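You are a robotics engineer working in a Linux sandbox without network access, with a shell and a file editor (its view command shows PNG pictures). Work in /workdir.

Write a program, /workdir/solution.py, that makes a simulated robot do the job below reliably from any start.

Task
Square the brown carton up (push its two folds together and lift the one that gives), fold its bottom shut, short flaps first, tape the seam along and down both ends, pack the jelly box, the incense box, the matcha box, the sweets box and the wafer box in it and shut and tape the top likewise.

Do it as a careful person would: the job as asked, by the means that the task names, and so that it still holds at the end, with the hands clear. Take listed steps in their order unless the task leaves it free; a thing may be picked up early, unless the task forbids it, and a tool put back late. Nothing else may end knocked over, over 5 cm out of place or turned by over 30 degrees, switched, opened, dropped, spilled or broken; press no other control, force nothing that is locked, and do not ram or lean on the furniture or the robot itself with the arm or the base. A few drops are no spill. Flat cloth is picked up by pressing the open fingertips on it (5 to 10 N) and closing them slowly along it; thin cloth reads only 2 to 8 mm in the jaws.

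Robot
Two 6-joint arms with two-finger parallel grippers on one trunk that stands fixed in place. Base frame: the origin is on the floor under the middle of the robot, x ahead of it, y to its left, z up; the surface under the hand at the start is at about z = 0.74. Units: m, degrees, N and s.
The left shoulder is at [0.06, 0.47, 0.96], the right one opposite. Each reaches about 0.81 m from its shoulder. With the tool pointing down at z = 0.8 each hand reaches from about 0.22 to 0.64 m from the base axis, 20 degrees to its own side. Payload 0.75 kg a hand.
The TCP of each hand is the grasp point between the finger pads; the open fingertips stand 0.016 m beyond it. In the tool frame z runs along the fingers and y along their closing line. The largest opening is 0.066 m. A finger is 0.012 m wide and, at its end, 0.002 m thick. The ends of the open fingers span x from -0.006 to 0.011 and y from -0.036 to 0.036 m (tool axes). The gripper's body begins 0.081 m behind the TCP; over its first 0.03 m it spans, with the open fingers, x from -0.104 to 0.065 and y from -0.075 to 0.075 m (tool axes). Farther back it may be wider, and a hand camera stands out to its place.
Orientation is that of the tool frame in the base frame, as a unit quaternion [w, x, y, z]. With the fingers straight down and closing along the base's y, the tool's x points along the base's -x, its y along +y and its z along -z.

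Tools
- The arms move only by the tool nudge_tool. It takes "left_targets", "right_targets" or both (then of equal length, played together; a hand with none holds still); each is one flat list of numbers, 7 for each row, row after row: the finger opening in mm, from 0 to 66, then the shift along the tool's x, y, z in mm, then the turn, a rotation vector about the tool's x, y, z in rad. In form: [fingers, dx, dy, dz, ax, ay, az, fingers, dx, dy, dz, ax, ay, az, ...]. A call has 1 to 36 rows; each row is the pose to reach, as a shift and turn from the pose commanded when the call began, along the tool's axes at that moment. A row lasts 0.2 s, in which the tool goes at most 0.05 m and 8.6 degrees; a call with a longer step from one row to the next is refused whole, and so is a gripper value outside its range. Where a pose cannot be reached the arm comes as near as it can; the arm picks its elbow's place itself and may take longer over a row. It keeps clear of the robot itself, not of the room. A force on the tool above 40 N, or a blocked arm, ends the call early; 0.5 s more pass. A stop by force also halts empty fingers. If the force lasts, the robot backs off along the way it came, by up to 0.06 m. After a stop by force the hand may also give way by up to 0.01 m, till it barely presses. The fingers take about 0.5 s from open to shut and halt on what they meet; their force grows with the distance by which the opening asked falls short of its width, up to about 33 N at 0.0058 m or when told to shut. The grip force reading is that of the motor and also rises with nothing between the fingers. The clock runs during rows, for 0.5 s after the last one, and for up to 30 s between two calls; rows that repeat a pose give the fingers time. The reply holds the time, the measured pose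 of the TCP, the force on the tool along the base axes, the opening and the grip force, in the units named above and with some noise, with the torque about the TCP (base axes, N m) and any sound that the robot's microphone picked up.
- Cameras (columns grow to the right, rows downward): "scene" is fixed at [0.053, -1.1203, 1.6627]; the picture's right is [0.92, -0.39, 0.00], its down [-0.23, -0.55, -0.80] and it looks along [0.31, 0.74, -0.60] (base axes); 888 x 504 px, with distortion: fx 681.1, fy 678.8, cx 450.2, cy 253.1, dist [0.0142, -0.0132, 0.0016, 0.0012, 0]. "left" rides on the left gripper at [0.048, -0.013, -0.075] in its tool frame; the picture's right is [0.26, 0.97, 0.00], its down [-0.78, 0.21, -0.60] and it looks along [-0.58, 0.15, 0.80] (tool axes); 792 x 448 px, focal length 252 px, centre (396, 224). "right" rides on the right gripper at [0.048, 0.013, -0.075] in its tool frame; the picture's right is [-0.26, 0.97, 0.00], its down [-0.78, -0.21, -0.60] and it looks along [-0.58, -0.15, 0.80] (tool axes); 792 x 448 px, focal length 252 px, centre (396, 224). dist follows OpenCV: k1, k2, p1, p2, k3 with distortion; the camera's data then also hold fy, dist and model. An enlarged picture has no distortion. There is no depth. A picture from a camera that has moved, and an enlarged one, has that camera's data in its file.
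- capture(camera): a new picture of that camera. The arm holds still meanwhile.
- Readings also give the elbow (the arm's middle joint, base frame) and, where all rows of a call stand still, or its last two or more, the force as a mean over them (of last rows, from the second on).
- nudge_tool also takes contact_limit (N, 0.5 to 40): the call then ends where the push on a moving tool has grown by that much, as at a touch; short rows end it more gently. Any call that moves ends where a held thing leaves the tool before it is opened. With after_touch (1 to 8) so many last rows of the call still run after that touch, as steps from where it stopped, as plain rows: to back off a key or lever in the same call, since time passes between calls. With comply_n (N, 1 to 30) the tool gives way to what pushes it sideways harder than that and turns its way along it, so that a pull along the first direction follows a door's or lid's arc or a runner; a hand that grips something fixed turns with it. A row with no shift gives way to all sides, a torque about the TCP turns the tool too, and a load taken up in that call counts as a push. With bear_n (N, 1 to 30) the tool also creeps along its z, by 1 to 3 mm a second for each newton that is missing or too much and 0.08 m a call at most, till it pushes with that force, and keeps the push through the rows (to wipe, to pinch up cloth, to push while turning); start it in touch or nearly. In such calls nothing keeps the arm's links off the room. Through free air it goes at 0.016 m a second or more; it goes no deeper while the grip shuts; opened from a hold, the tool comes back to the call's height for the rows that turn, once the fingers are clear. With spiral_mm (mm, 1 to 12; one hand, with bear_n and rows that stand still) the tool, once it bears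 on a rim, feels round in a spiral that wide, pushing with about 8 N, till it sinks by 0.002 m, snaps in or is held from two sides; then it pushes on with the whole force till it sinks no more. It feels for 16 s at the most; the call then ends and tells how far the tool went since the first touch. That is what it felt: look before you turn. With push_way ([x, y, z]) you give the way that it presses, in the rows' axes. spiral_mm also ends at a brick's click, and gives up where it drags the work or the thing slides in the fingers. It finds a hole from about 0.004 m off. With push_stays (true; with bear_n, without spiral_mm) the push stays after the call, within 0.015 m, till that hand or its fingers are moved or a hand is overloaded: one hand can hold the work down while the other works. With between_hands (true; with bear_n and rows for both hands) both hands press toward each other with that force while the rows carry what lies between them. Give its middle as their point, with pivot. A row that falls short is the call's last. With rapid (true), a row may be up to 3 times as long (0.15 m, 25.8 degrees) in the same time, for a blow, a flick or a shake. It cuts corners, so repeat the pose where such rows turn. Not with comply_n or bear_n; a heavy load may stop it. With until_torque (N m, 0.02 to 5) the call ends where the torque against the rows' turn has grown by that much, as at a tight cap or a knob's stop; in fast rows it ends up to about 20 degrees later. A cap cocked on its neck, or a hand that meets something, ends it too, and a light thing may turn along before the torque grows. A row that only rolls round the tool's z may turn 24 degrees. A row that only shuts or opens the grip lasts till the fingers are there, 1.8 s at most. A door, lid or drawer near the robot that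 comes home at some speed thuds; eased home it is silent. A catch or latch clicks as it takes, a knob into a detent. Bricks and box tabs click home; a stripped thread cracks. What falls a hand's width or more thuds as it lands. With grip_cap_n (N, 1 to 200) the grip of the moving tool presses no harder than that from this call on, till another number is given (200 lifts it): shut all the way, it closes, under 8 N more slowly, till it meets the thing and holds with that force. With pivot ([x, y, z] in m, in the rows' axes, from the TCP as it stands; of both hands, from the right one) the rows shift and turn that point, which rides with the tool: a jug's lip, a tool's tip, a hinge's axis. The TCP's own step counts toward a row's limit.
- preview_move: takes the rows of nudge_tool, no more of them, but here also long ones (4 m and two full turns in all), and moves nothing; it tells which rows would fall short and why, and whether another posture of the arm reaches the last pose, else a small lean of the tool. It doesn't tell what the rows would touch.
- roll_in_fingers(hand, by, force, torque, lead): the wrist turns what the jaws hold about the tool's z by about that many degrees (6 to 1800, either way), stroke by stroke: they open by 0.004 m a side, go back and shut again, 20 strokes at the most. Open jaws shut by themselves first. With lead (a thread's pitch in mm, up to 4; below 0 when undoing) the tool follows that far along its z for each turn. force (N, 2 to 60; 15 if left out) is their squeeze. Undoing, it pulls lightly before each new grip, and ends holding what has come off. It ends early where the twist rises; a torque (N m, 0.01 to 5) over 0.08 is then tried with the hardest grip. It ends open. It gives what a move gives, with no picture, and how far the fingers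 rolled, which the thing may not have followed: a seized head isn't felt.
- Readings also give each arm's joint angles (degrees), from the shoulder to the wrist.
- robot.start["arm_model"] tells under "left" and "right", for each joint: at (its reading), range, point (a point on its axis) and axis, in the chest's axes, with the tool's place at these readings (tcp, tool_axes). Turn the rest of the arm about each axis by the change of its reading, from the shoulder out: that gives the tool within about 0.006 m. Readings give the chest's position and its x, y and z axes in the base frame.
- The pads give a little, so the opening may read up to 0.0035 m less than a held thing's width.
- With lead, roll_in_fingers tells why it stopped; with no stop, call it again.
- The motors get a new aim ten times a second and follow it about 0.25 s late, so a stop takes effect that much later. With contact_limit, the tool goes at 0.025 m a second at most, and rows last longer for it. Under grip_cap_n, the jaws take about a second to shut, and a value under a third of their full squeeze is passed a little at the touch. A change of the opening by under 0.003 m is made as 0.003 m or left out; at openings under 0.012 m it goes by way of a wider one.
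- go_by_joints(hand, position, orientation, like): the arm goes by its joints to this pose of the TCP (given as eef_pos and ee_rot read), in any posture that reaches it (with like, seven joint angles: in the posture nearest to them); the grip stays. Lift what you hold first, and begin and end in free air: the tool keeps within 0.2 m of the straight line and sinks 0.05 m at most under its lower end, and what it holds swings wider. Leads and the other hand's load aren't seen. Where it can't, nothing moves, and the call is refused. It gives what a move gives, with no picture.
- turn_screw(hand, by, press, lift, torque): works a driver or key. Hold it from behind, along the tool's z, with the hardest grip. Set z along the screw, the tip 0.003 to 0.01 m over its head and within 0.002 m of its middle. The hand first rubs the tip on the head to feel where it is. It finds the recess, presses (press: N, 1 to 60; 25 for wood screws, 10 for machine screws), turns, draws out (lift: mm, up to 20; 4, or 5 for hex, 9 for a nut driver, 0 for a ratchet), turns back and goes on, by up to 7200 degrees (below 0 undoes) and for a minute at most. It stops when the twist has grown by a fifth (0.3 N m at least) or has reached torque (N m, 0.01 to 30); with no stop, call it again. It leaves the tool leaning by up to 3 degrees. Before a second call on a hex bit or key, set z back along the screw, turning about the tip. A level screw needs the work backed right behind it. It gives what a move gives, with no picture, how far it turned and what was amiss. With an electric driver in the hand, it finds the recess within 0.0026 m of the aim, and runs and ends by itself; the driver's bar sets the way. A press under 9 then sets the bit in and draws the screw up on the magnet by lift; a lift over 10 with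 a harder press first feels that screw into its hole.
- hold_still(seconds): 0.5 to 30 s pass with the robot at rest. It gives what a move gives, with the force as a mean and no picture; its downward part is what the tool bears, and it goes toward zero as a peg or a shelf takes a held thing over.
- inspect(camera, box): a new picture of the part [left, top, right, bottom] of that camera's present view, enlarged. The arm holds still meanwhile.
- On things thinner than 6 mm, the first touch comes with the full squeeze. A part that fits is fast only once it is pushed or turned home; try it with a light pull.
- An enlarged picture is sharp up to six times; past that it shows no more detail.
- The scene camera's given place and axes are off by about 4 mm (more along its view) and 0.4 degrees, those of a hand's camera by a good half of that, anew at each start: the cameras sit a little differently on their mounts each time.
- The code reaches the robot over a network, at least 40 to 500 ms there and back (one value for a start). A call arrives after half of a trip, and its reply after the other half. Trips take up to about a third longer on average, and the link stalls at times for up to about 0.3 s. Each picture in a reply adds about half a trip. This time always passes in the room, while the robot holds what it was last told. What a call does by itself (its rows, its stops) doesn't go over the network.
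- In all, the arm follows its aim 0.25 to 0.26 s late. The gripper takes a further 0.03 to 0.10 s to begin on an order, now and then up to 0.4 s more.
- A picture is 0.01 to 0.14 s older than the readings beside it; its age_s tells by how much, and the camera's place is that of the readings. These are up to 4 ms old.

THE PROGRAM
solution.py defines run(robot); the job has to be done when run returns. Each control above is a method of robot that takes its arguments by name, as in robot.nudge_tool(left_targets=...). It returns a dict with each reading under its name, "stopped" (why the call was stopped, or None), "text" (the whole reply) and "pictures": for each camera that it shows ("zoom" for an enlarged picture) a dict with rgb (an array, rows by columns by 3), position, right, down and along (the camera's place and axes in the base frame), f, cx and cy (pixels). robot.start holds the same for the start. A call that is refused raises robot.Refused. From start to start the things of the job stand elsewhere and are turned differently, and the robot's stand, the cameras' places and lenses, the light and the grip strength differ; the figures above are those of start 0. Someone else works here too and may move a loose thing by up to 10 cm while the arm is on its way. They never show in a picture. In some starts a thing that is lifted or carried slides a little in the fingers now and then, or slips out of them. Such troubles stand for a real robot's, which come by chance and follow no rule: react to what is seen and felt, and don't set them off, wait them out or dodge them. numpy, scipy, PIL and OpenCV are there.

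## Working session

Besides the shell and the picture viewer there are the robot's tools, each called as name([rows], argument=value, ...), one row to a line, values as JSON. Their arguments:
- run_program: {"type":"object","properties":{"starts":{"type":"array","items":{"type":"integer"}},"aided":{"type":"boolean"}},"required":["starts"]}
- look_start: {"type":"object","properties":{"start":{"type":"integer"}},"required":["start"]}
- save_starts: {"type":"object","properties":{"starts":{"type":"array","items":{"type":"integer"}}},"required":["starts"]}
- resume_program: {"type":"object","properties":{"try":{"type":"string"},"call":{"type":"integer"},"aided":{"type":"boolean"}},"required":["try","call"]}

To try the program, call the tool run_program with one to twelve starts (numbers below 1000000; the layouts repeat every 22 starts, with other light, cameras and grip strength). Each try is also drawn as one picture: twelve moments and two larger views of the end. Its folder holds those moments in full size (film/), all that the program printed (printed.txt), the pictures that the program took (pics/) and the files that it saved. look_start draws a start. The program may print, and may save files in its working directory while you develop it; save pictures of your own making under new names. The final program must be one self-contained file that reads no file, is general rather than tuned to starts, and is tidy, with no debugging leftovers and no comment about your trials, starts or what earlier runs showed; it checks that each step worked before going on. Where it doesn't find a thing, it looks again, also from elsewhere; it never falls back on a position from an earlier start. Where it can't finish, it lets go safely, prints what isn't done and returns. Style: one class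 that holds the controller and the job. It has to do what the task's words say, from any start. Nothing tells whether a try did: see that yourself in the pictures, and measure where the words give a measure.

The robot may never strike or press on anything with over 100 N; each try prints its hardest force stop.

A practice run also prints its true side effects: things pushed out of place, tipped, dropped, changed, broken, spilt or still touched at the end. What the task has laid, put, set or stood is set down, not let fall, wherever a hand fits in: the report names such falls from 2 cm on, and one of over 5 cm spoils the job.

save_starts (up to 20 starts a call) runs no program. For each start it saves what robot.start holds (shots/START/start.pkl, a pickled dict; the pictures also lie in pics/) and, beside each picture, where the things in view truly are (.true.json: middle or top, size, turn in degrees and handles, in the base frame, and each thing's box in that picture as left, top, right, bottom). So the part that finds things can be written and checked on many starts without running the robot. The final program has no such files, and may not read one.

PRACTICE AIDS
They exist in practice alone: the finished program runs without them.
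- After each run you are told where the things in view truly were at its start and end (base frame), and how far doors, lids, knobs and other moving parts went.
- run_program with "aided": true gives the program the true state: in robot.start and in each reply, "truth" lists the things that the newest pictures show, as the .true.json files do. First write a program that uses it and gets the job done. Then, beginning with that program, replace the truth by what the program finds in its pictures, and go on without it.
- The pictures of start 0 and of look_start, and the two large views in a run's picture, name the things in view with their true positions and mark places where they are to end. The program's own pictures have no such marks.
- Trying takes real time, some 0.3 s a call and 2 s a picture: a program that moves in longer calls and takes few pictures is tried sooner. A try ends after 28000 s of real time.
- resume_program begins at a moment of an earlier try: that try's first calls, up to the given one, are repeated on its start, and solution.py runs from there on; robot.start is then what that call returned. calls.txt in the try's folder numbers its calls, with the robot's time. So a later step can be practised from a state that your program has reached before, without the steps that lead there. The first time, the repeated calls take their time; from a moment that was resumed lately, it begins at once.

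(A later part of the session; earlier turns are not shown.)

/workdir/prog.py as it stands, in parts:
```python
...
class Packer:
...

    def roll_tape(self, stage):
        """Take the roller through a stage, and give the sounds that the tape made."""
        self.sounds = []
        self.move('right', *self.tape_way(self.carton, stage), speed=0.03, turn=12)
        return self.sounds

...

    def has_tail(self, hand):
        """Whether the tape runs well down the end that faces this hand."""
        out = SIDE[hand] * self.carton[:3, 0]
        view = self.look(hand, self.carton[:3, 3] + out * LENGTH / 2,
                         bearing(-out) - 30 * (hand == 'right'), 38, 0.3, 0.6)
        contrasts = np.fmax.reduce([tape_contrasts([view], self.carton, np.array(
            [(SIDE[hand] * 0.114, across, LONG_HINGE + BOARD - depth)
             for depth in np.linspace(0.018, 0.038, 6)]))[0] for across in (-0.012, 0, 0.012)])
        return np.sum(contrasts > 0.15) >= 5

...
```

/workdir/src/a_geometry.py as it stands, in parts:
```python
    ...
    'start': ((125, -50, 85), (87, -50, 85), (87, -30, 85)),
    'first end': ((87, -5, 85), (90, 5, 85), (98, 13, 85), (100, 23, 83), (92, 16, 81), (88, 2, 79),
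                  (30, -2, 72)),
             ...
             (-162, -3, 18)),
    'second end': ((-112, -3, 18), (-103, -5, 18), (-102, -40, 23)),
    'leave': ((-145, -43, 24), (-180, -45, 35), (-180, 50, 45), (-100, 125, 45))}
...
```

run_program(starts=[10,11,14,15,16,17,18,19,20,21], aided=true)

```text
start 10: the program ran to its end; ended at 1926 s after 627 calls; force stops 0; side effects: none; picture: runs/110_start10/film.png
truly, at the start (base frame, m): brown carton middle [0.498, -0.151, 0.742], turned -97.0 degrees; jelly box middle [0.378, 0.129, 0.756], turned 178.0 degrees; brown carton inside top [0.454, -0.146, 0.818], turned -97.0 degrees; incense box middle [0.54, 0.037, 0.754], turned -116.0 degrees; matcha box middle [0.683, 0.134, 0.759], turned -73.0 degrees; sweets box middle [0.648, 0.246, 0.756], turned 43.0 degrees; wafer box middle [0.554, 0.133, 0.758], turned 178.0 degrees; brown carton front bottom flap middle [0.41, -0.141, 0.742], turned to 0.0 degrees (shut 90.0, open 0.0); brown carton left bottom flap middle [0.418, -0.106, 0.748], turned to 0.0 degrees (shut 90.0, open 0.0); brown carton back bottom flap middle [0.392, -0.29, 0.751], turned to 0.0 degrees (shut 90.0, open 0.0); brown carton left wall middle [0.503, -0.117, 0.748], turned to 2.0 degrees (shut 90.0, open 0.0); brown carton back wall middle [0.481, -0.3, 0.751], turned to 178.0 degrees (shut 90.0, open 0.0); brown carton left top flap middle [0.587, -0.127, 0.748], turned to 0.0 degrees (shut 90.0, open 0.0); brown carton front top flap middle [0.587, -0.162, 0.742], turned to 0.0 degrees (shut 90.0, open 0.0); brown carton back top flap middle [0.569, -0.311, 0.751], turned to 0.0 degrees (shut 90.0, open 0.0)
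truly, at the end (base frame, m): brown carton middle [0.329, -0.197, 0.792], turned 139.0 degrees; brown carton front top flap middle [0.354, -0.169, 0.844], turned to 89.2 degrees (shut 90.0, open 0.0); brown carton left top flap middle [0.432, -0.188, 0.839], turned to 90.0 degrees (shut 90.0, open 0.0); brown carton left wall middle [0.461, -0.212, 0.792], turned to 87.6 degrees (shut 90.0, open 0.0); brown carton back top flap middle [0.401, -0.107, 0.843], turned to 90.3 degrees (shut 90.0, open 0.0); brown carton right top flap middle [0.323, -0.088, 0.839], turned to 90.0 degrees (shut 90.0, open 0.0); red tape gun middle [0.62, -0.507, 0.769], turned 2.0 degrees
truly, parts that move: brown carton front bottom flap turns from 90 (shut) to 0 (open) degrees: 0 at the start, -0.1 to 90.3 on the way, 90 at the end; brown carton left bottom flap turns from 90 (shut) to 0 (open) degrees: 0 at the start, 0 to 132.2 on the way, 89.7 at the end; brown carton back bottom flap turns from 90 (shut) to 0 (open) degrees: 0 at the start, -0.7 to 90.6 on the way, 90 at the end; brown carton left wall turns from 90 (shut) to 0 (open) degrees: 2 at the start, 2 to 135 on the way, 87.6 at the end; brown carton back wall turns from 90 (shut) to 0 (open) degrees: 178 at the start, 45 to 178 on the way, 92.4 at the end; brown carton left top flap turns from 90 (shut) to 0 (open) degrees: 0 at the start, 0 to 132.2 on the way, 90 at the end; brown carton front top flap turns from 90 (shut) to 0 (open) degrees: 0 at the start, -59.6 to 90.6 on the way, 89.2 at the end; brown carton back top flap turns from 90 (shut) to 0 (open) degrees: 0 at the start, -58.6 to 90.3 on the way, 90.3 at the end
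The carton is packed and taped. | troubles 0 cpu 275

start 11: the program ran to its end; ended at 1939 s after 642 calls; force stops 0; side effects: none; picture: runs/110_start11/film.png
truly, at the start (base frame, m): brown carton middle [0.427, -0.265, 0.742], turned -119.0 degrees; jelly box middle [0.452, 0.065, 0.756], turned -69.0 degrees; brown carton inside top [0.388, -0.244, 0.818], turned -119.0 degrees; incense box middle [0.584, -0.092, 0.754], turned 100.0 degrees; matcha box middle [0.448, -0.056, 0.759], turned 149.0 degrees; sweets box middle [0.304, 0.088, 0.756], turned -114.0 degrees; wafer box middle [0.284, -0.019, 0.758], turned 15.0 degrees; brown carton back wall middle [0.354, -0.396, 0.751], turned to 178.0 degrees (shut 90.0, open 0.0); brown carton back top flap middle [0.431, -0.439, 0.751], turned to 0.0 degrees (shut 90.0, open 0.0); brown carton left wall middle [0.444, -0.235, 0.748], turned to 2.0 degrees (shut 90.0, open 0.0); brown carton back bottom flap middle [0.276, -0.353, 0.751], turned to 0.0 degrees (shut 90.0, open 0.0); brown carton right wall middle [0.337, -0.427, 0.744], turned to 2.0 degrees (shut 90.0, open 0.0); brown carton front top flap middle [0.504, -0.309, 0.742], turned to 0.0 degrees (shut 90.0, open 0.0); brown carton left top flap middle [0.518, -0.276, 0.748], turned to 0.0 degrees (shut 90.0, open 0.0); brown carton right top flap middle [0.411, -0.468, 0.744], turned to -0.0 degrees (shut 90.0, open 0.0); brown carton front bottom flap middle [0.349, -0.222, 0.742], turned to 0.0 degrees (shut 90.0, open 0.0)
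truly, at the end (base frame, m): brown carton middle [0.345, -0.191, 0.792], turned 142.0 degrees; red tape gun middle [0.417, -0.665, 0.769], turned 14.0 degrees; brown carton front top flap middle [0.368, -0.161, 0.843], turned to 90.3 degrees (shut 90.0, open 0.0); brown carton left top flap middle [0.447, -0.176, 0.839], turned to 90.0 degrees (shut 90.0, open 0.0); brown carton left wall middle [0.478, -0.198, 0.792], turned to 87.6 degrees (shut 90.0, open 0.0); brown carton back top flap middle [0.411, -0.097, 0.843], turned to 90.3 degrees (shut 90.0, open 0.0); brown carton front bottom flap middle [0.368, -0.161, 0.742], turned to 90.0 degrees (shut 90.0, open 0.0); brown carton right top flap middle [0.333, -0.082, 0.839], turned to 90.0 degrees (shut 90.0, open 0.0)
truly, parts that move: brown carton back wall turns from 90 (shut) to 0 (open) degrees: 178 at the start, 45 to 178 on the way, 92.4 at the end; brown carton back top flap turns from 90 (shut) to 0 (open) degrees: 0 at the start, -60.3 to 90.3 on the way, 90.3 at the end; brown carton left wall turns from 90 (shut) to 0 (open) degrees: 2 at the start, 2 to 135 on the way, 87.6 at the end; brown carton back bottom flap turns from 90 (shut) to 0 (open) degrees: 0 at the start, -0.9 to 90.7 on the way, 90 at the end; brown carton right wall turns from 90 (shut) to 0 (open) degrees: 2 at the start, 2 to 135 on the way, 87.6 at the end; brown carton front top flap turns from 90 (shut) to 0 (open) degrees: 0 at the start, -57 to 90.5 on the way, 90.3 at the end; brown carton left top flap turns from 90 (shut) to 0 (open) degrees: 0 at the start, 0 to 127 on the way, 90 at the end; brown carton right top flap turns from 90 (shut) to 0 (open) degrees: -0 at the start, -0 to 131.1 on the way, 90 at the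 end
The carton is packed and taped. | troubles 0 cpu 273

start 14: the program ran to its end; ended at 1961 s after 617 calls; force stops 0; side effects: none; picture: runs/110_start14/film.png
truly, at the start (base frame, m): brown carton middle [0.42, -0.18, 0.742], turned -26.0 degrees; jelly box middle [0.441, 0.271, 0.756], turned 109.0 degrees; brown carton inside top [0.4, -0.22, 0.818], turned -26.0 degrees; incense box middle [0.447, 0.106, 0.754], turned 65.0 degrees; matcha box middle [0.539, 0.003, 0.759], turned 89.0 degrees; sweets box middle [0.338, 0.059, 0.756], turned 96.0 degrees; wafer box middle [0.629, 0.096, 0.758], turned -97.0 degrees; brown carton left bottom flap middle [0.351, -0.241, 0.748], turned to 0.0 degrees (shut 90.0, open 0.0); brown carton left wall middle [0.389, -0.165, 0.748], turned to 2.0 degrees (shut 90.0, open 0.0); brown carton front bottom flap middle [0.381, -0.26, 0.742], turned to 0.0 degrees (shut 90.0, open 0.0); brown carton left top flap middle [0.426, -0.089, 0.748], turned to 0.0 degrees (shut 90.0, open 0.0); brown carton front top flap middle [0.459, -0.1, 0.742], turned to 0.0 degrees (shut 90.0, open 0.0); brown carton back bottom flap middle [0.516, -0.326, 0.751], turned to 0.0 degrees (shut 90.0, open 0.0); brown carton back wall middle [0.555, -0.246, 0.751], turned to 178.0 degrees (shut 90.0, open 0.0); brown carton right bottom flap middle [0.549, -0.338, 0.744], turned to -0.0 degrees (shut 90.0, open 0.0); brown carton back top flap middle [0.594, -0.166, 0.751], turned to 0.0 degrees (shut 90.0, open 0.0)
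truly, at the end (base frame, m): brown carton middle [0.342, -0.2, 0.792], turned 142.0 degrees; brown carton front top flap middle [0.365, -0.17, 0.843], turned to 90.3 degrees (shut 90.0, open 0.0); brown carton left top flap middle [0.444, -0.184, 0.839], turned to 90.0 degrees (shut 90.0, open 0.0); red tape gun middle [0.535, -0.506, 0.769], turned -12.0 degrees; brown carton left wall middle [0.475, -0.207, 0.792], turned to 87.6 degrees (shut 90.0, open 0.0); brown carton back top flap middle [0.408, -0.105, 0.843], turned to 90.3 degrees (shut 90.0, open 0.0); brown carton right top flap middle [0.33, -0.091, 0.839], turned to 90.0 degrees (shut 90.0, open 0.0)
truly, parts that move: brown carton left bottom flap turns from 90 (shut) to 0 (open) degrees: 0 at the start, 0 to 132 on the way, 89.7 at the end; brown carton left wall turns from 90 (shut) to 0 (open) degrees: 2 at the start, 2 to 135 on the way, 87.6 at the end; brown carton front bottom flap turns from 90 (shut) to 0 (open) degrees: 0 at the start, 0 to 90.3 on the way, 90 at the end; brown carton left top flap turns from 90 (shut) to 0 (open) degrees: 0 at the start, 0 to 131.7 on the way, 90 at the end; brown carton front top flap turns from 90 (shut) to 0 (open) degrees: 0 at the start, -60 to 90.5 on the way, 90.3 at the end; brown carton back bottom flap turns from 90 (shut) to 0 (open) degrees: 0 at the start, -0.9 to 90.4 on the way, 90 at the end; brown carton back wall turns from 90 (shut) to 0 (open) degrees: 178 at the start, 45 to 178 on the way, 92.4 at the end; brown carton right bottom flap turns from 90 (shut) to 0 (open) degrees: -0 at the start, -0.1 to 131.4 on the way, 89.7 at the end
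The carton is packed and taped. | troubles 0 cpu 269

start 15: the program ran to its end; ended at 3047 s after 1008 calls; force stops 0; side effects: gift wafer was dropped, not set down; wafer box was let fall 17 cm into its place; picture: runs/110_start15/film.png
truly, at the start (base frame, m): brown carton middle [0.5, -0.251, 0.742], turned -110.0 degrees; jelly box middle [0.365, 0.073, 0.756], turned 101.0 degrees; brown carton inside top [0.458, -0.235, 0.818], turned -110.0 degrees; incense box middle [0.451, 0.033, 0.754], turned 68.0 degrees; matcha box middle [0.56, 0.214, 0.759], turned 2.0 degrees; sweets box middle [0.532, 0.071, 0.756], turned -98.0 degrees; wafer box middle [0.572, -0.06, 0.758], turned 12.0 degrees; brown carton back wall middle [0.448, -0.391, 0.751], turned to 178.0 degrees (shut 90.0, open 0.0); brown carton back bottom flap middle [0.365, -0.361, 0.751], turned to 0.0 degrees (shut 90.0, open 0.0); brown carton back top flap middle [0.532, -0.422, 0.751], turned to 0.0 degrees (shut 90.0, open 0.0); brown carton front bottom flap middle [0.416, -0.22, 0.742], turned to 0.0 degrees (shut 90.0, open 0.0); brown carton left wall middle [0.512, -0.218, 0.748], turned to 2.0 degrees (shut 90.0, open 0.0); brown carton left bottom flap middle [0.432, -0.188, 0.748], turned to 0.0 degrees (shut 90.0, open 0.0); brown carton front top flap middle [0.583, -0.281, 0.742], turned to 0.0 degrees (shut 90.0, open 0.0); brown carton left top flap middle [0.592, -0.247, 0.748], turned to 0.0 degrees (shut 90.0, open 0.0); red tape gun middle [0.618, -0.567, 0.769], turned -7.0 degrees
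truly, at the end (base frame, m): brown carton middle [0.275, -0.01, 0.792], turned 93.0 degrees; jelly box middle [0.344, -0.046, 0.768], turned -175.0 degrees; brown carton inside top [0.352, -0.006, 0.748], turned 93.0 degrees; incense box middle [0.505, 0.206, 0.754], turned -94.0 degrees; matcha box middle [0.439, 0.204, 0.759], turned 94.0 degrees; sweets box middle [0.3, 0.209, 0.756], turned -90.0 degrees; wafer box middle [0.343, 0.006, 0.762], turned 2.0 degrees; brown carton left top flap middle [0.358, -0.114, 0.877], turned to -0.1 degrees (shut 90.0, open 0.0); brown carton right top flap middle [0.345, 0.106, 0.877], turned to 3.7 degrees (shut 90.0, open 0.0); brown carton left wall middle [0.358, -0.114, 0.792], turned to 87.5 degrees (shut 90.0, open 0.0)
truly, parts that move: brown carton back wall turns from 90 (shut) to 0 (open) degrees: 178 at the start, 45 to 178 on the way, 92.5 at the end; brown carton back bottom flap turns from 90 (shut) to 0 (open) degrees: 0 at the start, -0.3 to 90.6 on the way, 90 at the end; brown carton back top flap turns from 90 (shut) to 0 (open) degrees: 0 at the start, -58.2 to 2 on the way, -27.4 at the end; brown carton front bottom flap turns from 90 (shut) to 0 (open) degrees: 0 at the start, 0 to 90.3 on the way, 90 at the end; brown carton left wall turns from 90 (shut) to 0 (open) degrees: 2 at the start, 2 to 135 on the way, 87.5 at the end; brown carton left bottom flap turns from 90 (shut) to 0 (open) degrees: 0 at the start, 0 to 131.8 on the way, 89.7 at the end; brown carton front top flap turns from 90 (shut) to 0 (open) degrees: 0 at the start, -58 to 2 on the way, -30 at the end; brown carton left top flap turns from 90 (shut) to 0 (open) degrees: 0 at the start, -0.1 to 0 on the way, -0.1 at the end
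Not done: packing the boxes, folding the top shut, taping the top | troubles 16 cpu 440

start 16: the program ran to its end; ended at 1789 s after 602 calls; force stops 0; side effects: none; picture: runs/110_start16/film.png
truly, at the start (base frame, m): jelly box middle [0.346, 0.121, 0.756], turned 69.0 degrees; brown carton inside top [0.514, -0.244, 0.818], turned -124.0 degrees; incense box middle [0.316, -0.09, 0.754], turned 41.0 degrees; matcha box middle [0.631, 0.083, 0.759], turned 175.0 degrees; sweets box middle [0.406, -0.034, 0.756], turned 86.0 degrees; wafer box middle [0.497, 0.187, 0.758], turned 53.0 degrees; brown carton back bottom flap middle [0.395, -0.344, 0.751], turned to 0.0 degrees (shut 90.0, open 0.0); brown carton back wall middle [0.469, -0.393, 0.751], turned to 178.0 degrees (shut 90.0, open 0.0); brown carton right bottom flap middle [0.378, -0.376, 0.744], turned to -0.0 degrees (shut 90.0, open 0.0); brown carton right wall middle [0.449, -0.423, 0.744], turned to 2.0 degrees (shut 90.0, open 0.0); brown carton front bottom flap middle [0.478, -0.219, 0.742], turned to 0.0 degrees (shut 90.0, open 0.0); brown carton left bottom flap middle [0.5, -0.192, 0.748], turned to 0.0 degrees (shut 90.0, open 0.0); brown carton left wall middle [0.571, -0.239, 0.748], turned to 2.0 degrees (shut 90.0, open 0.0); brown carton back top flap middle [0.543, -0.443, 0.751], turned to 0.0 degrees (shut 90.0, open 0.0); brown carton right top flap middle [0.52, -0.47, 0.744], turned to -0.0 degrees (shut 90.0, open 0.0); brown carton front top flap middle [0.626, -0.318, 0.742], turned to 0.0 degrees (shut 90.0, open 0.0)
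truly, at the end (base frame, m): brown carton middle [0.34, -0.198, 0.792], turned 141.0 degrees; brown carton front top flap middle [0.364, -0.169, 0.843], turned to 90.2 degrees (shut 90.0, open 0.0); brown carton left top flap middle [0.442, -0.184, 0.839], turned to 90.0 degrees (shut 90.0, open 0.0); red tape gun middle [0.49, -0.636, 0.769], turned 5.0 degrees; brown carton left wall middle [0.473, -0.207, 0.792], turned to 87.7 degrees (shut 90.0, open 0.0); brown carton back top flap middle [0.408, -0.105, 0.843], turned to 90.3 degrees (shut 90.0, open 0.0); brown carton right top flap middle [0.329, -0.089, 0.839], turned to 90.0 degrees (shut 90.0, open 0.0)
truly, parts that move: brown carton back bottom flap turns from 90 (shut) to 0 (open) degrees: 0 at the start, -0.9 to 90.7 on the way, 90 at the end; brown carton back wall turns from 90 (shut) to 0 (open) degrees: 178 at the start, 45 to 178 on the way, 92.3 at the end; brown carton right bottom flap turns from 90 (shut) to 0 (open) degrees: -0 at the start, -1.5 to 131.4 on the way, 89.7 at the end; brown carton right wall turns from 90 (shut) to 0 (open) degrees: 2 at the start, 2 to 135 on the way, 87.7 at the end; brown carton front bottom flap turns from 90 (shut) to 0 (open) degrees: 0 at the start, -0.2 to 90.3 on the way, 90 at the end; brown carton left bottom flap turns from 90 (shut) to 0 (open) degrees: 0 at the start, -0.2 to 131.9 on the way, 89.7 at the end; brown carton left wall turns from 90 (shut) to 0 (open) degrees: 2 at the start, 2 to 135 on the way, 87.7 at the end; brown carton back top flap turns from 90 (shut) to 0 (open) degrees: 0 at the start, -58.4 to 90.3 on the way, 90.3 at the end
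The carton is packed and taped. | troubles 0 cpu 277

start 17: the program ran to its end; ended at 1963 s after 667 calls; force stops 0; side effects: none; picture: runs/110_start17/film.png
truly, at the start (base frame, m): jelly box middle [0.366, 0.119, 0.756], turned -16.0 degrees; brown carton inside top [0.413, -0.273, 0.818], turned -83.0 degrees; incense box middle [0.347, -0.042, 0.754], turned -117.0 degrees; matcha box middle [0.563, -0.019, 0.759], turned 17.0 degrees; sweets box middle [0.595, 0.109, 0.756], turned -162.0 degrees; wafer box middle [0.455, -0.047, 0.758], turned -106.0 degrees; brown carton back bottom flap middle [0.386, -0.427, 0.751], turned to 0.0 degrees (shut 90.0, open 0.0); brown carton front bottom flap middle [0.369, -0.278, 0.742], turned to 0.0 degrees (shut 90.0, open 0.0); brown carton left bottom flap middle [0.369, -0.243, 0.748], turned to 0.0 degrees (shut 90.0, open 0.0); brown carton back wall middle [0.475, -0.417, 0.751], turned to 178.0 degrees (shut 90.0, open 0.0); brown carton right bottom flap middle [0.394, -0.462, 0.744], turned to -0.0 degrees (shut 90.0, open 0.0); brown carton left wall middle [0.453, -0.233, 0.748], turned to 2.0 degrees (shut 90.0, open 0.0); brown carton right wall middle [0.479, -0.452, 0.744], turned to 2.0 degrees (shut 90.0, open 0.0); brown carton back top flap middle [0.563, -0.407, 0.751], turned to 0.0 degrees (shut 90.0, open 0.0); brown carton front top flap middle [0.545, -0.258, 0.742], turned to 0.0 degrees (shut 90.0, open 0.0); brown carton left top flap middle [0.537, -0.223, 0.748], turned to 0.0 degrees (shut 90.0, open 0.0)
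truly, at the end (base frame, m): brown carton middle [0.338, -0.197, 0.792], turned 141.0 degrees; red tape gun middle [0.407, -0.675, 0.769], turned 8.0 degrees; brown carton front top flap middle [0.362, -0.168, 0.843], turned to 90.3 degrees (shut 90.0, open 0.0); brown carton left top flap middle [0.44, -0.183, 0.839], turned to 90.0 degrees (shut 90.0, open 0.0); brown carton left wall middle [0.471, -0.206, 0.792], turned to 87.6 degrees (shut 90.0, open 0.0); brown carton back top flap middle [0.406, -0.104, 0.843], turned to 90.3 degrees (shut 90.0, open 0.0); brown carton right top flap middle [0.327, -0.088, 0.839], turned to 90.0 degrees (shut 90.0, open 0.0)
truly, parts that move: brown carton back bottom flap turns from 90 (shut) to 0 (open) degrees: 0 at the start, -0.8 to 90.6 on the way, 90 at the end; brown carton front bottom flap turns from 90 (shut) to 0 (open) degrees: 0 at the start, -0.1 to 90.3 on the way, 90 at the end; brown carton left bottom flap turns from 90 (shut) to 0 (open) degrees: 0 at the start, 0 to 131.4 on the way, 89.7 at the end; brown carton back wall turns from 90 (shut) to 0 (open) degrees: 178 at the start, 45 to 178 on the way, 92.4 at the end; brown carton right bottom flap turns from 90 (shut) to 0 (open) degrees: -0 at the start, -0 to 131.6 on the way, 89.7 at the end; brown carton left wall turns from 90 (shut) to 0 (open) degrees: 2 at the start, 2 to 135 on the way, 87.6 at the end; brown carton right wall turns from 90 (shut) to 0 (open) degrees: 2 at the start, 2 to 135 on the way, 87.6 at the end; brown carton back top flap turns from 90 (shut) to 0 (open) degrees: 0 at the start, -63.1 to 90.3 on the way, 90.3 at the end
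The carton is packed and taped. | troubles 1 cpu 348

start 18: the program did not end by itself; ended at 800 s after 251 calls; force stops 0; side effects: none; picture: runs/110_start18/film.png
truly, at the start (base frame, m): brown carton middle [0.39, -0.235, 0.742], turned -85.0 degrees; jelly box middle [0.334, 0.025, 0.756], turned 118.0 degrees; brown carton inside top [0.345, -0.239, 0.818], turned -85.0 degrees; incense box middle [0.428, 0.042, 0.754], turned 82.0 degrees; matcha box middle [0.529, -0.043, 0.759], turned 0.0 degrees; sweets box middle [0.491, 0.171, 0.756], turned -58.0 degrees; wafer box middle [0.613, -0.172, 0.758], turned -11.0 degrees; brown carton back wall middle [0.403, -0.385, 0.751], turned to 178.0 degrees (shut 90.0, open 0.0); brown carton back bottom flap middle [0.315, -0.393, 0.751], turned to 0.0 degrees (shut 90.0, open 0.0); brown carton back top flap middle [0.492, -0.377, 0.751], turned to 0.0 degrees (shut 90.0, open 0.0); brown carton front bottom flap middle [0.301, -0.243, 0.742], turned to 0.0 degrees (shut 90.0, open 0.0); brown carton left wall middle [0.387, -0.2, 0.748], turned to 2.0 degrees (shut 90.0, open 0.0); brown carton left bottom flap middle [0.302, -0.208, 0.748], turned to 0.0 degrees (shut 90.0, open 0.0); brown carton front top flap middle [0.478, -0.227, 0.742], turned to 0.0 degrees (shut 90.0, open 0.0); brown carton left top flap middle [0.471, -0.193, 0.748], turned to 0.0 degrees (shut 90.0, open 0.0)
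truly, at the end (base frame, m): brown carton middle [0.435, -0.044, 0.866], turned 91.0 degrees; jelly box middle [0.373, 0.212, 0.756], turned -91.0 degrees; brown carton inside top [0.358, -0.045, 0.911], turned 91.0 degrees; incense box middle [0.51, 0.209, 0.754], turned -91.0 degrees; matcha box middle [0.442, 0.207, 0.759], turned 89.0 degrees; sweets box middle [0.306, 0.21, 0.756], turned 89.0 degrees; wafer box middle [0.577, 0.206, 0.758], turned 89.0 degrees; brown carton left bottom flap middle [0.359, -0.153, 0.951], turned to 0.0 degrees (shut 90.0, open 0.0); brown carton right bottom flap middle [0.357, 0.07, 0.951], turned to -0.0 degrees (shut 90.0, open 0.0); brown carton back bottom flap middle [0.281, -0.039, 0.955], turned to -0.6 degrees (shut 90.0, open 0.0); brown carton left wall middle [0.359, -0.153, 0.866], turned to 87.0 degrees (shut 90.0, open 0.0); brown carton front bottom flap middle [0.435, -0.044, 0.955], turned to 0.2 degrees (shut 90.0, open 0.0); brown carton back wall middle [0.281, -0.039, 0.866], turned to 93.0 degrees (shut 90.0, open 0.0); brown carton right wall middle [0.357, 0.07, 0.866], turned to 87.0 degrees (shut 90.0, open 0.0); brown carton left top flap middle [0.359, -0.153, 0.782], turned to 0.0 degrees (shut 90.0, open 0.0); brown carton back top flap middle [0.281, -0.039, 0.778], turned to -0.3 degrees (shut 90.0, open 0.0)
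truly, parts that move: brown carton back wall turns from 90 (shut) to 0 (open) degrees: 178 at the start, 45 to 178 on the way, 93 at the end; brown carton back bottom flap turns from 90 (shut) to 0 (open) degrees: 0 at the start, -0.6 to 1.6 on the way, -0.6 at the end; brown carton back top flap turns from 90 (shut) to 0 (open) degrees: 0 at the start, -0.3 to 0 on the way, -0.3 at the end; brown carton front bottom flap turns from 90 (shut) to 0 (open) degrees: 0 at the start, 0 to 0.2 on the way, 0.2 at the end; brown carton left wall turns from 90 (shut) to 0 (open) degrees: 2 at the start, 2 to 135 on the way, 87 at the end; brown carton left bottom flap turns from 90 (shut) to 0 (open) degrees: 0 at the start, 0 to 0 on the way, 0 at the end; brown carton front top flap turns from 90 (shut) to 0 (open) degrees: 0 at the start, 0 to 0.7 on the way, 0.7 at the end; brown carton left top flap turns from 90 (shut) to 0 (open) degrees: 0 at the start, 0 to 0 on the way, 0 at the end

start 19: the program ran to its end; ended at 2412 s after 838 calls; force stops 0; side effects: none; picture: runs/110_start19/film.png
truly, at the start (base frame, m): jelly box middle [0.307, 0.017, 0.756], turned -176.0 degrees; brown carton inside top [0.503, -0.173, 0.818], turned -87.0 degrees; incense box middle [0.449, 0.241, 0.754], turned -75.0 degrees; matcha box middle [0.369, 0.098, 0.759], turned -84.0 degrees; sweets box middle [0.471, 0.059, 0.756], turned -29.0 degrees; wafer box middle [0.609, 0.055, 0.758], turned 171.0 degrees; brown carton front bottom flap middle [0.458, -0.175, 0.742], turned to 0.0 degrees (shut 90.0, open 0.0); brown carton left bottom flap middle [0.46, -0.14, 0.748], turned to 0.0 degrees (shut 90.0, open 0.0); brown carton back bottom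 flap middle [0.467, -0.325, 0.751], turned to 0.0 degrees (shut 90.0, open 0.0); brown carton right bottom flap middle [0.472, -0.359, 0.744], turned to -0.0 degrees (shut 90.0, open 0.0); brown carton left wall middle [0.545, -0.135, 0.748], turned to 2.0 degrees (shut 90.0, open 0.0); brown carton back wall middle [0.555, -0.32, 0.751], turned to 178.0 degrees (shut 90.0, open 0.0); brown carton left top flap middle [0.63, -0.13, 0.748], turned to 0.0 degrees (shut 90.0, open 0.0); brown carton front top flap middle [0.636, -0.165, 0.742], turned to 0.0 degrees (shut 90.0, open 0.0); brown carton back top flap middle [0.644, -0.315, 0.751], turned to 0.0 degrees (shut 90.0, open 0.0); red tape gun middle [0.506, -0.5, 0.769], turned 5.0 degrees
truly, at the end (base frame, m): brown carton middle [0.345, -0.197, 0.792], turned 141.0 degrees; red tape gun middle [0.507, -0.5, 0.769], turned 5.0 degrees; brown carton front top flap middle [0.368, -0.167, 0.843], turned to 90.3 degrees (shut 90.0, open 0.0); brown carton left top flap middle [0.447, -0.182, 0.839], turned to 90.0 degrees (shut 90.0, open 0.0); brown carton left wall middle [0.478, -0.205, 0.792], turned to 87.6 degrees (shut 90.0, open 0.0); brown carton back top flap middle [0.412, -0.103, 0.843], turned to 90.3 degrees (shut 90.0, open 0.0); brown carton right top flap middle [0.333, -0.088, 0.839], turned to 90.0 degrees (shut 90.0, open 0.0); brown carton front bottom flap middle [0.368, -0.167, 0.742], turned to 90.0 degrees (shut 90.0, open 0.0)
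truly, parts that move: brown carton front bottom flap turns from 90 (shut) to 0 (open) degrees: 0 at the start, 0 to 90.3 on the way, 90 at the end; brown carton left bottom flap turns from 90 (shut) to 0 (open) degrees: 0 at the start, -1.4 to 131.8 on the way, 89.7 at the end; brown carton back bottom flap turns from 90 (shut) to 0 (open) degrees: 0 at the start, 0 to 90.5 on the way, 90 at the end; brown carton right bottom flap turns from 90 (shut) to 0 (open) degrees: -0 at the start, -0.5 to 131.5 on the way, 89.7 at the end; brown carton left wall turns from 90 (shut) to 0 (open) degrees: 2 at the start, 2 to 135 on the way, 87.6 at the end; brown carton back wall turns from 90 (shut) to 0 (open) degrees: 178 at the start, 45 to 178 on the way, 92.4 at the end; brown carton left top flap turns from 90 (shut) to 0 (open) degrees: 0 at the start, 0 to 125.1 on the way, 90 at the end; brown carton front top flap turns from 90 (shut) to 0 (open) degrees: 0 at the start, -57.2 to 90.5 on the way, 90.3 at the end
The carton is packed and taped. | troubles 1 cpu 359

start 20: the program ran to its end; ended at 2494 s after 871 calls; force stops 1, the hardest at 40 N; side effects: none; picture: runs/110_start20/film.png
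truly, at the start (base frame, m): brown carton middle [0.456, -0.223, 0.742], turned -79.0 degrees; jelly box middle [0.516, 0.104, 0.756], turned -107.0 degrees; brown carton inside top [0.412, -0.231, 0.818], turned -79.0 degrees; incense box middle [0.291, -0.075, 0.754], turned -147.0 degrees; matcha box middle [0.566, 0.245, 0.759], turned -94.0 degrees; sweets box middle [0.428, 0.02, 0.756], turned 81.0 degrees; wafer box middle [0.366, 0.119, 0.758], turned 175.0 degrees; brown carton back bottom flap middle [0.397, -0.387, 0.751], turned to 0.0 degrees (shut 90.0, open 0.0); brown carton back wall middle [0.484, -0.37, 0.751], turned to 178.0 degrees (shut 90.0, open 0.0); brown carton front bottom flap middle [0.369, -0.239, 0.742], turned to 0.0 degrees (shut 90.0, open 0.0); brown carton right bottom flap middle [0.407, -0.42, 0.744], turned to -0.0 degrees (shut 90.0, open 0.0); brown carton left bottom flap middle [0.366, -0.204, 0.748], turned to 0.0 degrees (shut 90.0, open 0.0); brown carton left wall middle [0.45, -0.188, 0.748], turned to 2.0 degrees (shut 90.0, open 0.0); brown carton right wall middle [0.491, -0.405, 0.744], turned to 2.0 degrees (shut 90.0, open 0.0); brown carton back top flap middle [0.571, -0.354, 0.751], turned to 0.0 degrees (shut 90.0, open 0.0); brown carton left top flap middle [0.533, -0.173, 0.748], turned to 0.0 degrees (shut 90.0, open 0.0)
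truly, at the end (base frame, m): brown carton middle [0.456, -0.223, 0.742], turned -79.0 degrees; jelly box middle [0.461, 0.091, 0.756], turned -125.0 degrees; brown carton inside top [0.412, -0.231, 0.818], turned -79.0 degrees; incense box middle [0.504, 0.212, 0.754], turned -90.0 degrees; matcha box middle [0.436, 0.212, 0.759], turned 90.0 degrees; sweets box middle [0.299, 0.21, 0.756], turned -90.0 degrees; wafer box middle [0.366, 0.119, 0.758], turned 175.0 degrees; brown carton back bottom flap middle [0.397, -0.387, 0.751], turned to 0.0 degrees (shut 90.0, open 0.0); brown carton right bottom flap middle [0.407, -0.42, 0.744], turned to -0.0 degrees (shut 90.0, open 0.0); red tape gun middle [0.463, -0.607, 0.769], turned -8.0 degrees; brown carton back wall middle [0.484, -0.37, 0.751], turned to 178.0 degrees (shut 90.0, open 0.0); brown carton right wall middle [0.491, -0.405, 0.744], turned to 2.0 degrees (shut 90.0, open 0.0); brown carton front bottom flap middle [0.369, -0.239, 0.742], turned to 0.0 degrees (shut 90.0, open 0.0); brown carton left bottom flap middle [0.366, -0.204, 0.748], turned to 0.0 degrees (shut 90.0, open 0.0); brown carton right top flap middle [0.574, -0.389, 0.744], turned to -0.0 degrees (shut 90.0, open 0.0); brown carton back top flap middle [0.571, -0.354, 0.751], turned to 0.0 degrees (shut 90.0, open 0.0)
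truly, parts that move: brown carton back bottom flap turns from 90 (shut) to 0 (open) degrees: 0 at the start, 0 to 0 on the way, 0 at the end; brown carton back wall turns from 90 (shut) to 0 (open) degrees: 178 at the start, 178 to 178 on the way, 178 at the end; brown carton front bottom flap turns from 90 (shut) to 0 (open) degrees: 0 at the start, 0 to 0 on the way, 0 at the end; brown carton right bottom flap turns from 90 (shut) to 0 (open) degrees: -0 at the start, -0 to -0 on the way, -0 at the end; brown carton left bottom flap turns from 90 (shut) to 0 (open) degrees: 0 at the start, 0 to 0 on the way, 0 at the end; brown carton left wall turns from 90 (shut) to 0 (open) degrees: 2 at the start, 2 to 2 on the way, 2 at the end; brown carton right wall turns from 90 (shut) to 0 (open) degrees: 2 at the start, 2 to 2 on the way, 2 at the end; brown carton back top flap turns from 90 (shut) to 0 (open) degrees: 0 at the start, 0 to 0 on the way, 0 at the end
Not done: setting the boxes aside, squaring the carton up, folding the bottom shut, taping the bottom, turning the carton over, packing the boxes, fol | troubles 5 cpu 185

start 21: the program ran to its end; ended at 2224 s after 672 calls; force stops 0; side effects: none; picture: runs/110_start21/film.png
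truly, at the start (base frame, m): brown carton middle [0.441, -0.224, 0.742], turned -60.0 degrees; jelly box middle [0.389, 0.048, 0.756], turned 77.0 degrees; brown carton inside top [0.402, -0.247, 0.818], turned -60.0 degrees; incense box middle [0.494, 0.033, 0.754], turned -37.0 degrees; matcha box middle [0.399, 0.214, 0.759], turned 65.0 degrees; sweets box middle [0.599, 0.142, 0.756], turned -47.0 degrees; wafer box middle [0.591, -0.085, 0.758], turned 105.0 degrees; brown carton back wall middle [0.515, -0.355, 0.751], turned to 178.0 degrees (shut 90.0, open 0.0); brown carton left wall middle [0.423, -0.194, 0.748], turned to 2.0 degrees (shut 90.0, open 0.0); brown carton back bottom flap middle [0.438, -0.399, 0.751], turned to 0.0 degrees (shut 90.0, open 0.0); brown carton front bottom flap middle [0.364, -0.269, 0.742], turned to 0.0 degrees (shut 90.0, open 0.0); brown carton left bottom flap middle [0.35, -0.236, 0.748], turned to 0.0 degrees (shut 90.0, open 0.0); brown carton back top flap middle [0.592, -0.311, 0.751], turned to 0.0 degrees (shut 90.0, open 0.0); brown carton front top flap middle [0.518, -0.18, 0.742], turned to 0.0 degrees (shut 90.0, open 0.0); brown carton left top flap middle [0.497, -0.152, 0.748], turned to 0.0 degrees (shut 90.0, open 0.0); leaflet middle [0.759, -0.154, 0.873], turned -88.0 degrees
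truly, at the end (base frame, m): brown carton middle [0.343, -0.184, 0.792], turned 144.0 degrees; red tape gun middle [0.507, -0.573, 0.769], turned 12.0 degrees; brown carton front top flap middle [0.365, -0.153, 0.843], turned to 90.3 degrees (shut 90.0, open 0.0); brown carton left top flap middle [0.444, -0.165, 0.839], turned to 90.0 degrees (shut 90.0, open 0.0); brown carton left wall middle [0.476, -0.186, 0.792], turned to 87.7 degrees (shut 90.0, open 0.0)
truly, parts that move: brown carton back wall turns from 90 (shut) to 0 (open) degrees: 178 at the start, 45 to 178 on the way, 92.3 at the end; brown carton left wall turns from 90 (shut) to 0 (open) degrees: 2 at the start, 2 to 135 on the way, 87.7 at the end; brown carton back bottom flap turns from 90 (shut) to 0 (open) degrees: 0 at the start, 0 to 90.5 on the way, 90 at the end; brown carton front bottom flap turns from 90 (shut) to 0 (open) degrees: 0 at the start, 0 to 90.3 on the way, 90 at the end; brown carton left bottom flap turns from 90 (shut) to 0 (open) degrees: 0 at the start, 0 to 131.9 on the way, 89.7 at the end; brown carton back top flap turns from 90 (shut) to 0 (open) degrees: 0 at the start, -61.8 to 90.3 on the way, 90.3 at the end; brown carton front top flap turns from 90 (shut) to 0 (open) degrees: 0 at the start, -58 to 90.5 on the way, 90.3 at the end; brown carton left top flap turns from 90 (shut) to 0 (open) degrees: 0 at the start, 0 to 126.8 on the way, 90 at the end
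The carton is packed and taped. | troubles 1 cpu 346
```

```bash
cd /workdir; tail -5 runs/110_start18/log.txt | cut -c1-200; cat runs/110_start18/printed.txt | tail -5 | cut -c1-300; tail -2 runs/110_start18/calls.txt; for k in 10 11 14 16 17 19 21; do echo "== $k" $(grep -E "roll_tape (second|first)|has_tail|Trouble" runs/110_start$k/log.txt | sed -E 's/^#[0-9]+ //; s/roll_tape //; s/has_tail //; s/first end/1/; s/second end/2/' | cut -c1-90| tr '\n' '|'); done
```

```text
#172 see_lying 412,-158,-88,2 | root 412,-162 yaw -88.8 +n tilt 0 w 2 
#200 calibrate 411.0,-158.3,-88.4,2.0 | root 412,-162 yaw -88.8 +n tilt 0 w 2 
#222 see_lying 414,-149,-89,23 | root 415,-152 yaw -89.0 +n tilt 0 w 23 
#238 see_lying 414,-155,-88,88 | root 416,-158 yaw -88.5 +n tilt 0 w 88 
#251 true 358,-42,-89,87,-1,0,0,-0 err -1,3,1,0,1,1,-1,-1 score 149  
250 798.8 s nudge_tool
251 799.1 s capture
== 10 1 rrrr|2 r|left True|right True|1 rrr|2 rrsr|left True|right True|
== 11 1 rrrr|2 rr|left True|right True|1 rrr|2 rrsr|left True|right True|
== 14 1 rrrr|2 r|left True|right True|1 rrr|2 rrsr|left True|right True|
== 16 1 rrrr|2 r|left True|right True|1 rrr|2 rsr|left True|right True|
== 17 Trouble: a move was cut short: stopped in row 4 (right hand): the held thing left the tool|1 rrrr|2 r|left True|right True|1 rrrr|2 rrsr|left True|right True|
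== 19 1 rrr|2 rr|left True|right True|Trouble: a move was cut short: stopped in row 3 (left hand): the held thing left the tool;|1 rrr|2 rrsr|left True|right True|
== 21 Trouble: the left hand cannot reach [0.603 0.136 0.84 ]|1 rrrr|2 rr|left True|right True|1 rrr|2 rrsr|1 rrrr|2 rrsr|left True|right True|
```

```bash
cd /workdir && sed -n '/over call/,$p' runs/110_start15/log.txt | grep -v "^     q\|low score" | cut -c1-190 | head -24
```

```text
[over call 390 t=1226]
#400 true 355,-5,-89,92,1,0,-0,-0 err -1,3,0,0,-0,0,0,-0 score 231  
#410 true 353,-8,-92,92,-30,0,-31,-0 err -1,3,1,-0,0,-2,0,-1 score 254  
   !420 heard: thud
   !420 stopped in row 5 (left hand): the held thing left the tool; the commanded pose is now the measured one
Trouble: a move was cut short: stopped in row 5 (left hand): the held thing left the tool; the commanded pose is now the measured one
#429 true 353,-8,-92,92,-30,0,-31,-0 err -1,3,1,-0,0,-2,2,-0 score 252  
#437 find_boxes w:1,1,0
#437 see_packed  | mid 353,-9,792 yaw 88.0 +v tilt 
#471 find_boxes RAISED the wafer box was not found
Trouble: the wafer box was not found
#477 true 353,-8,-92,92,-30,0,-31,-0 err -1,2,0,0,-0,-1,1,-1 score 288  
#512 find_boxes RAISED the wafer box was not found
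#512 see_packed RAISED the wafer box was not found
Trouble: the wafer box was not found
#518 true 353,-8,-92,92,-30,0,-31,-0 err -1,3,1,-0,-0,1,1,-1 score 273  
#554 find_boxes RAISED the wafer box was not found
#554 see_packed RAISED the wafer box was not found
Trouble: the wafer box was not found
#560 true 353,-8,-92,92,-30,0,-31,-0 err -1,3,0,0,-0,0,-1,-1 score 270  
#596 find_boxes RAISED the wafer box was not found
#596 see_packed RAISED the wafer box was not found
Trouble: the wafer box was not found
#602 true 353,-8,-92,92,-30,0,-31,-0 err -1,3,1,-0,2,-0,1,-0 score 250  
```

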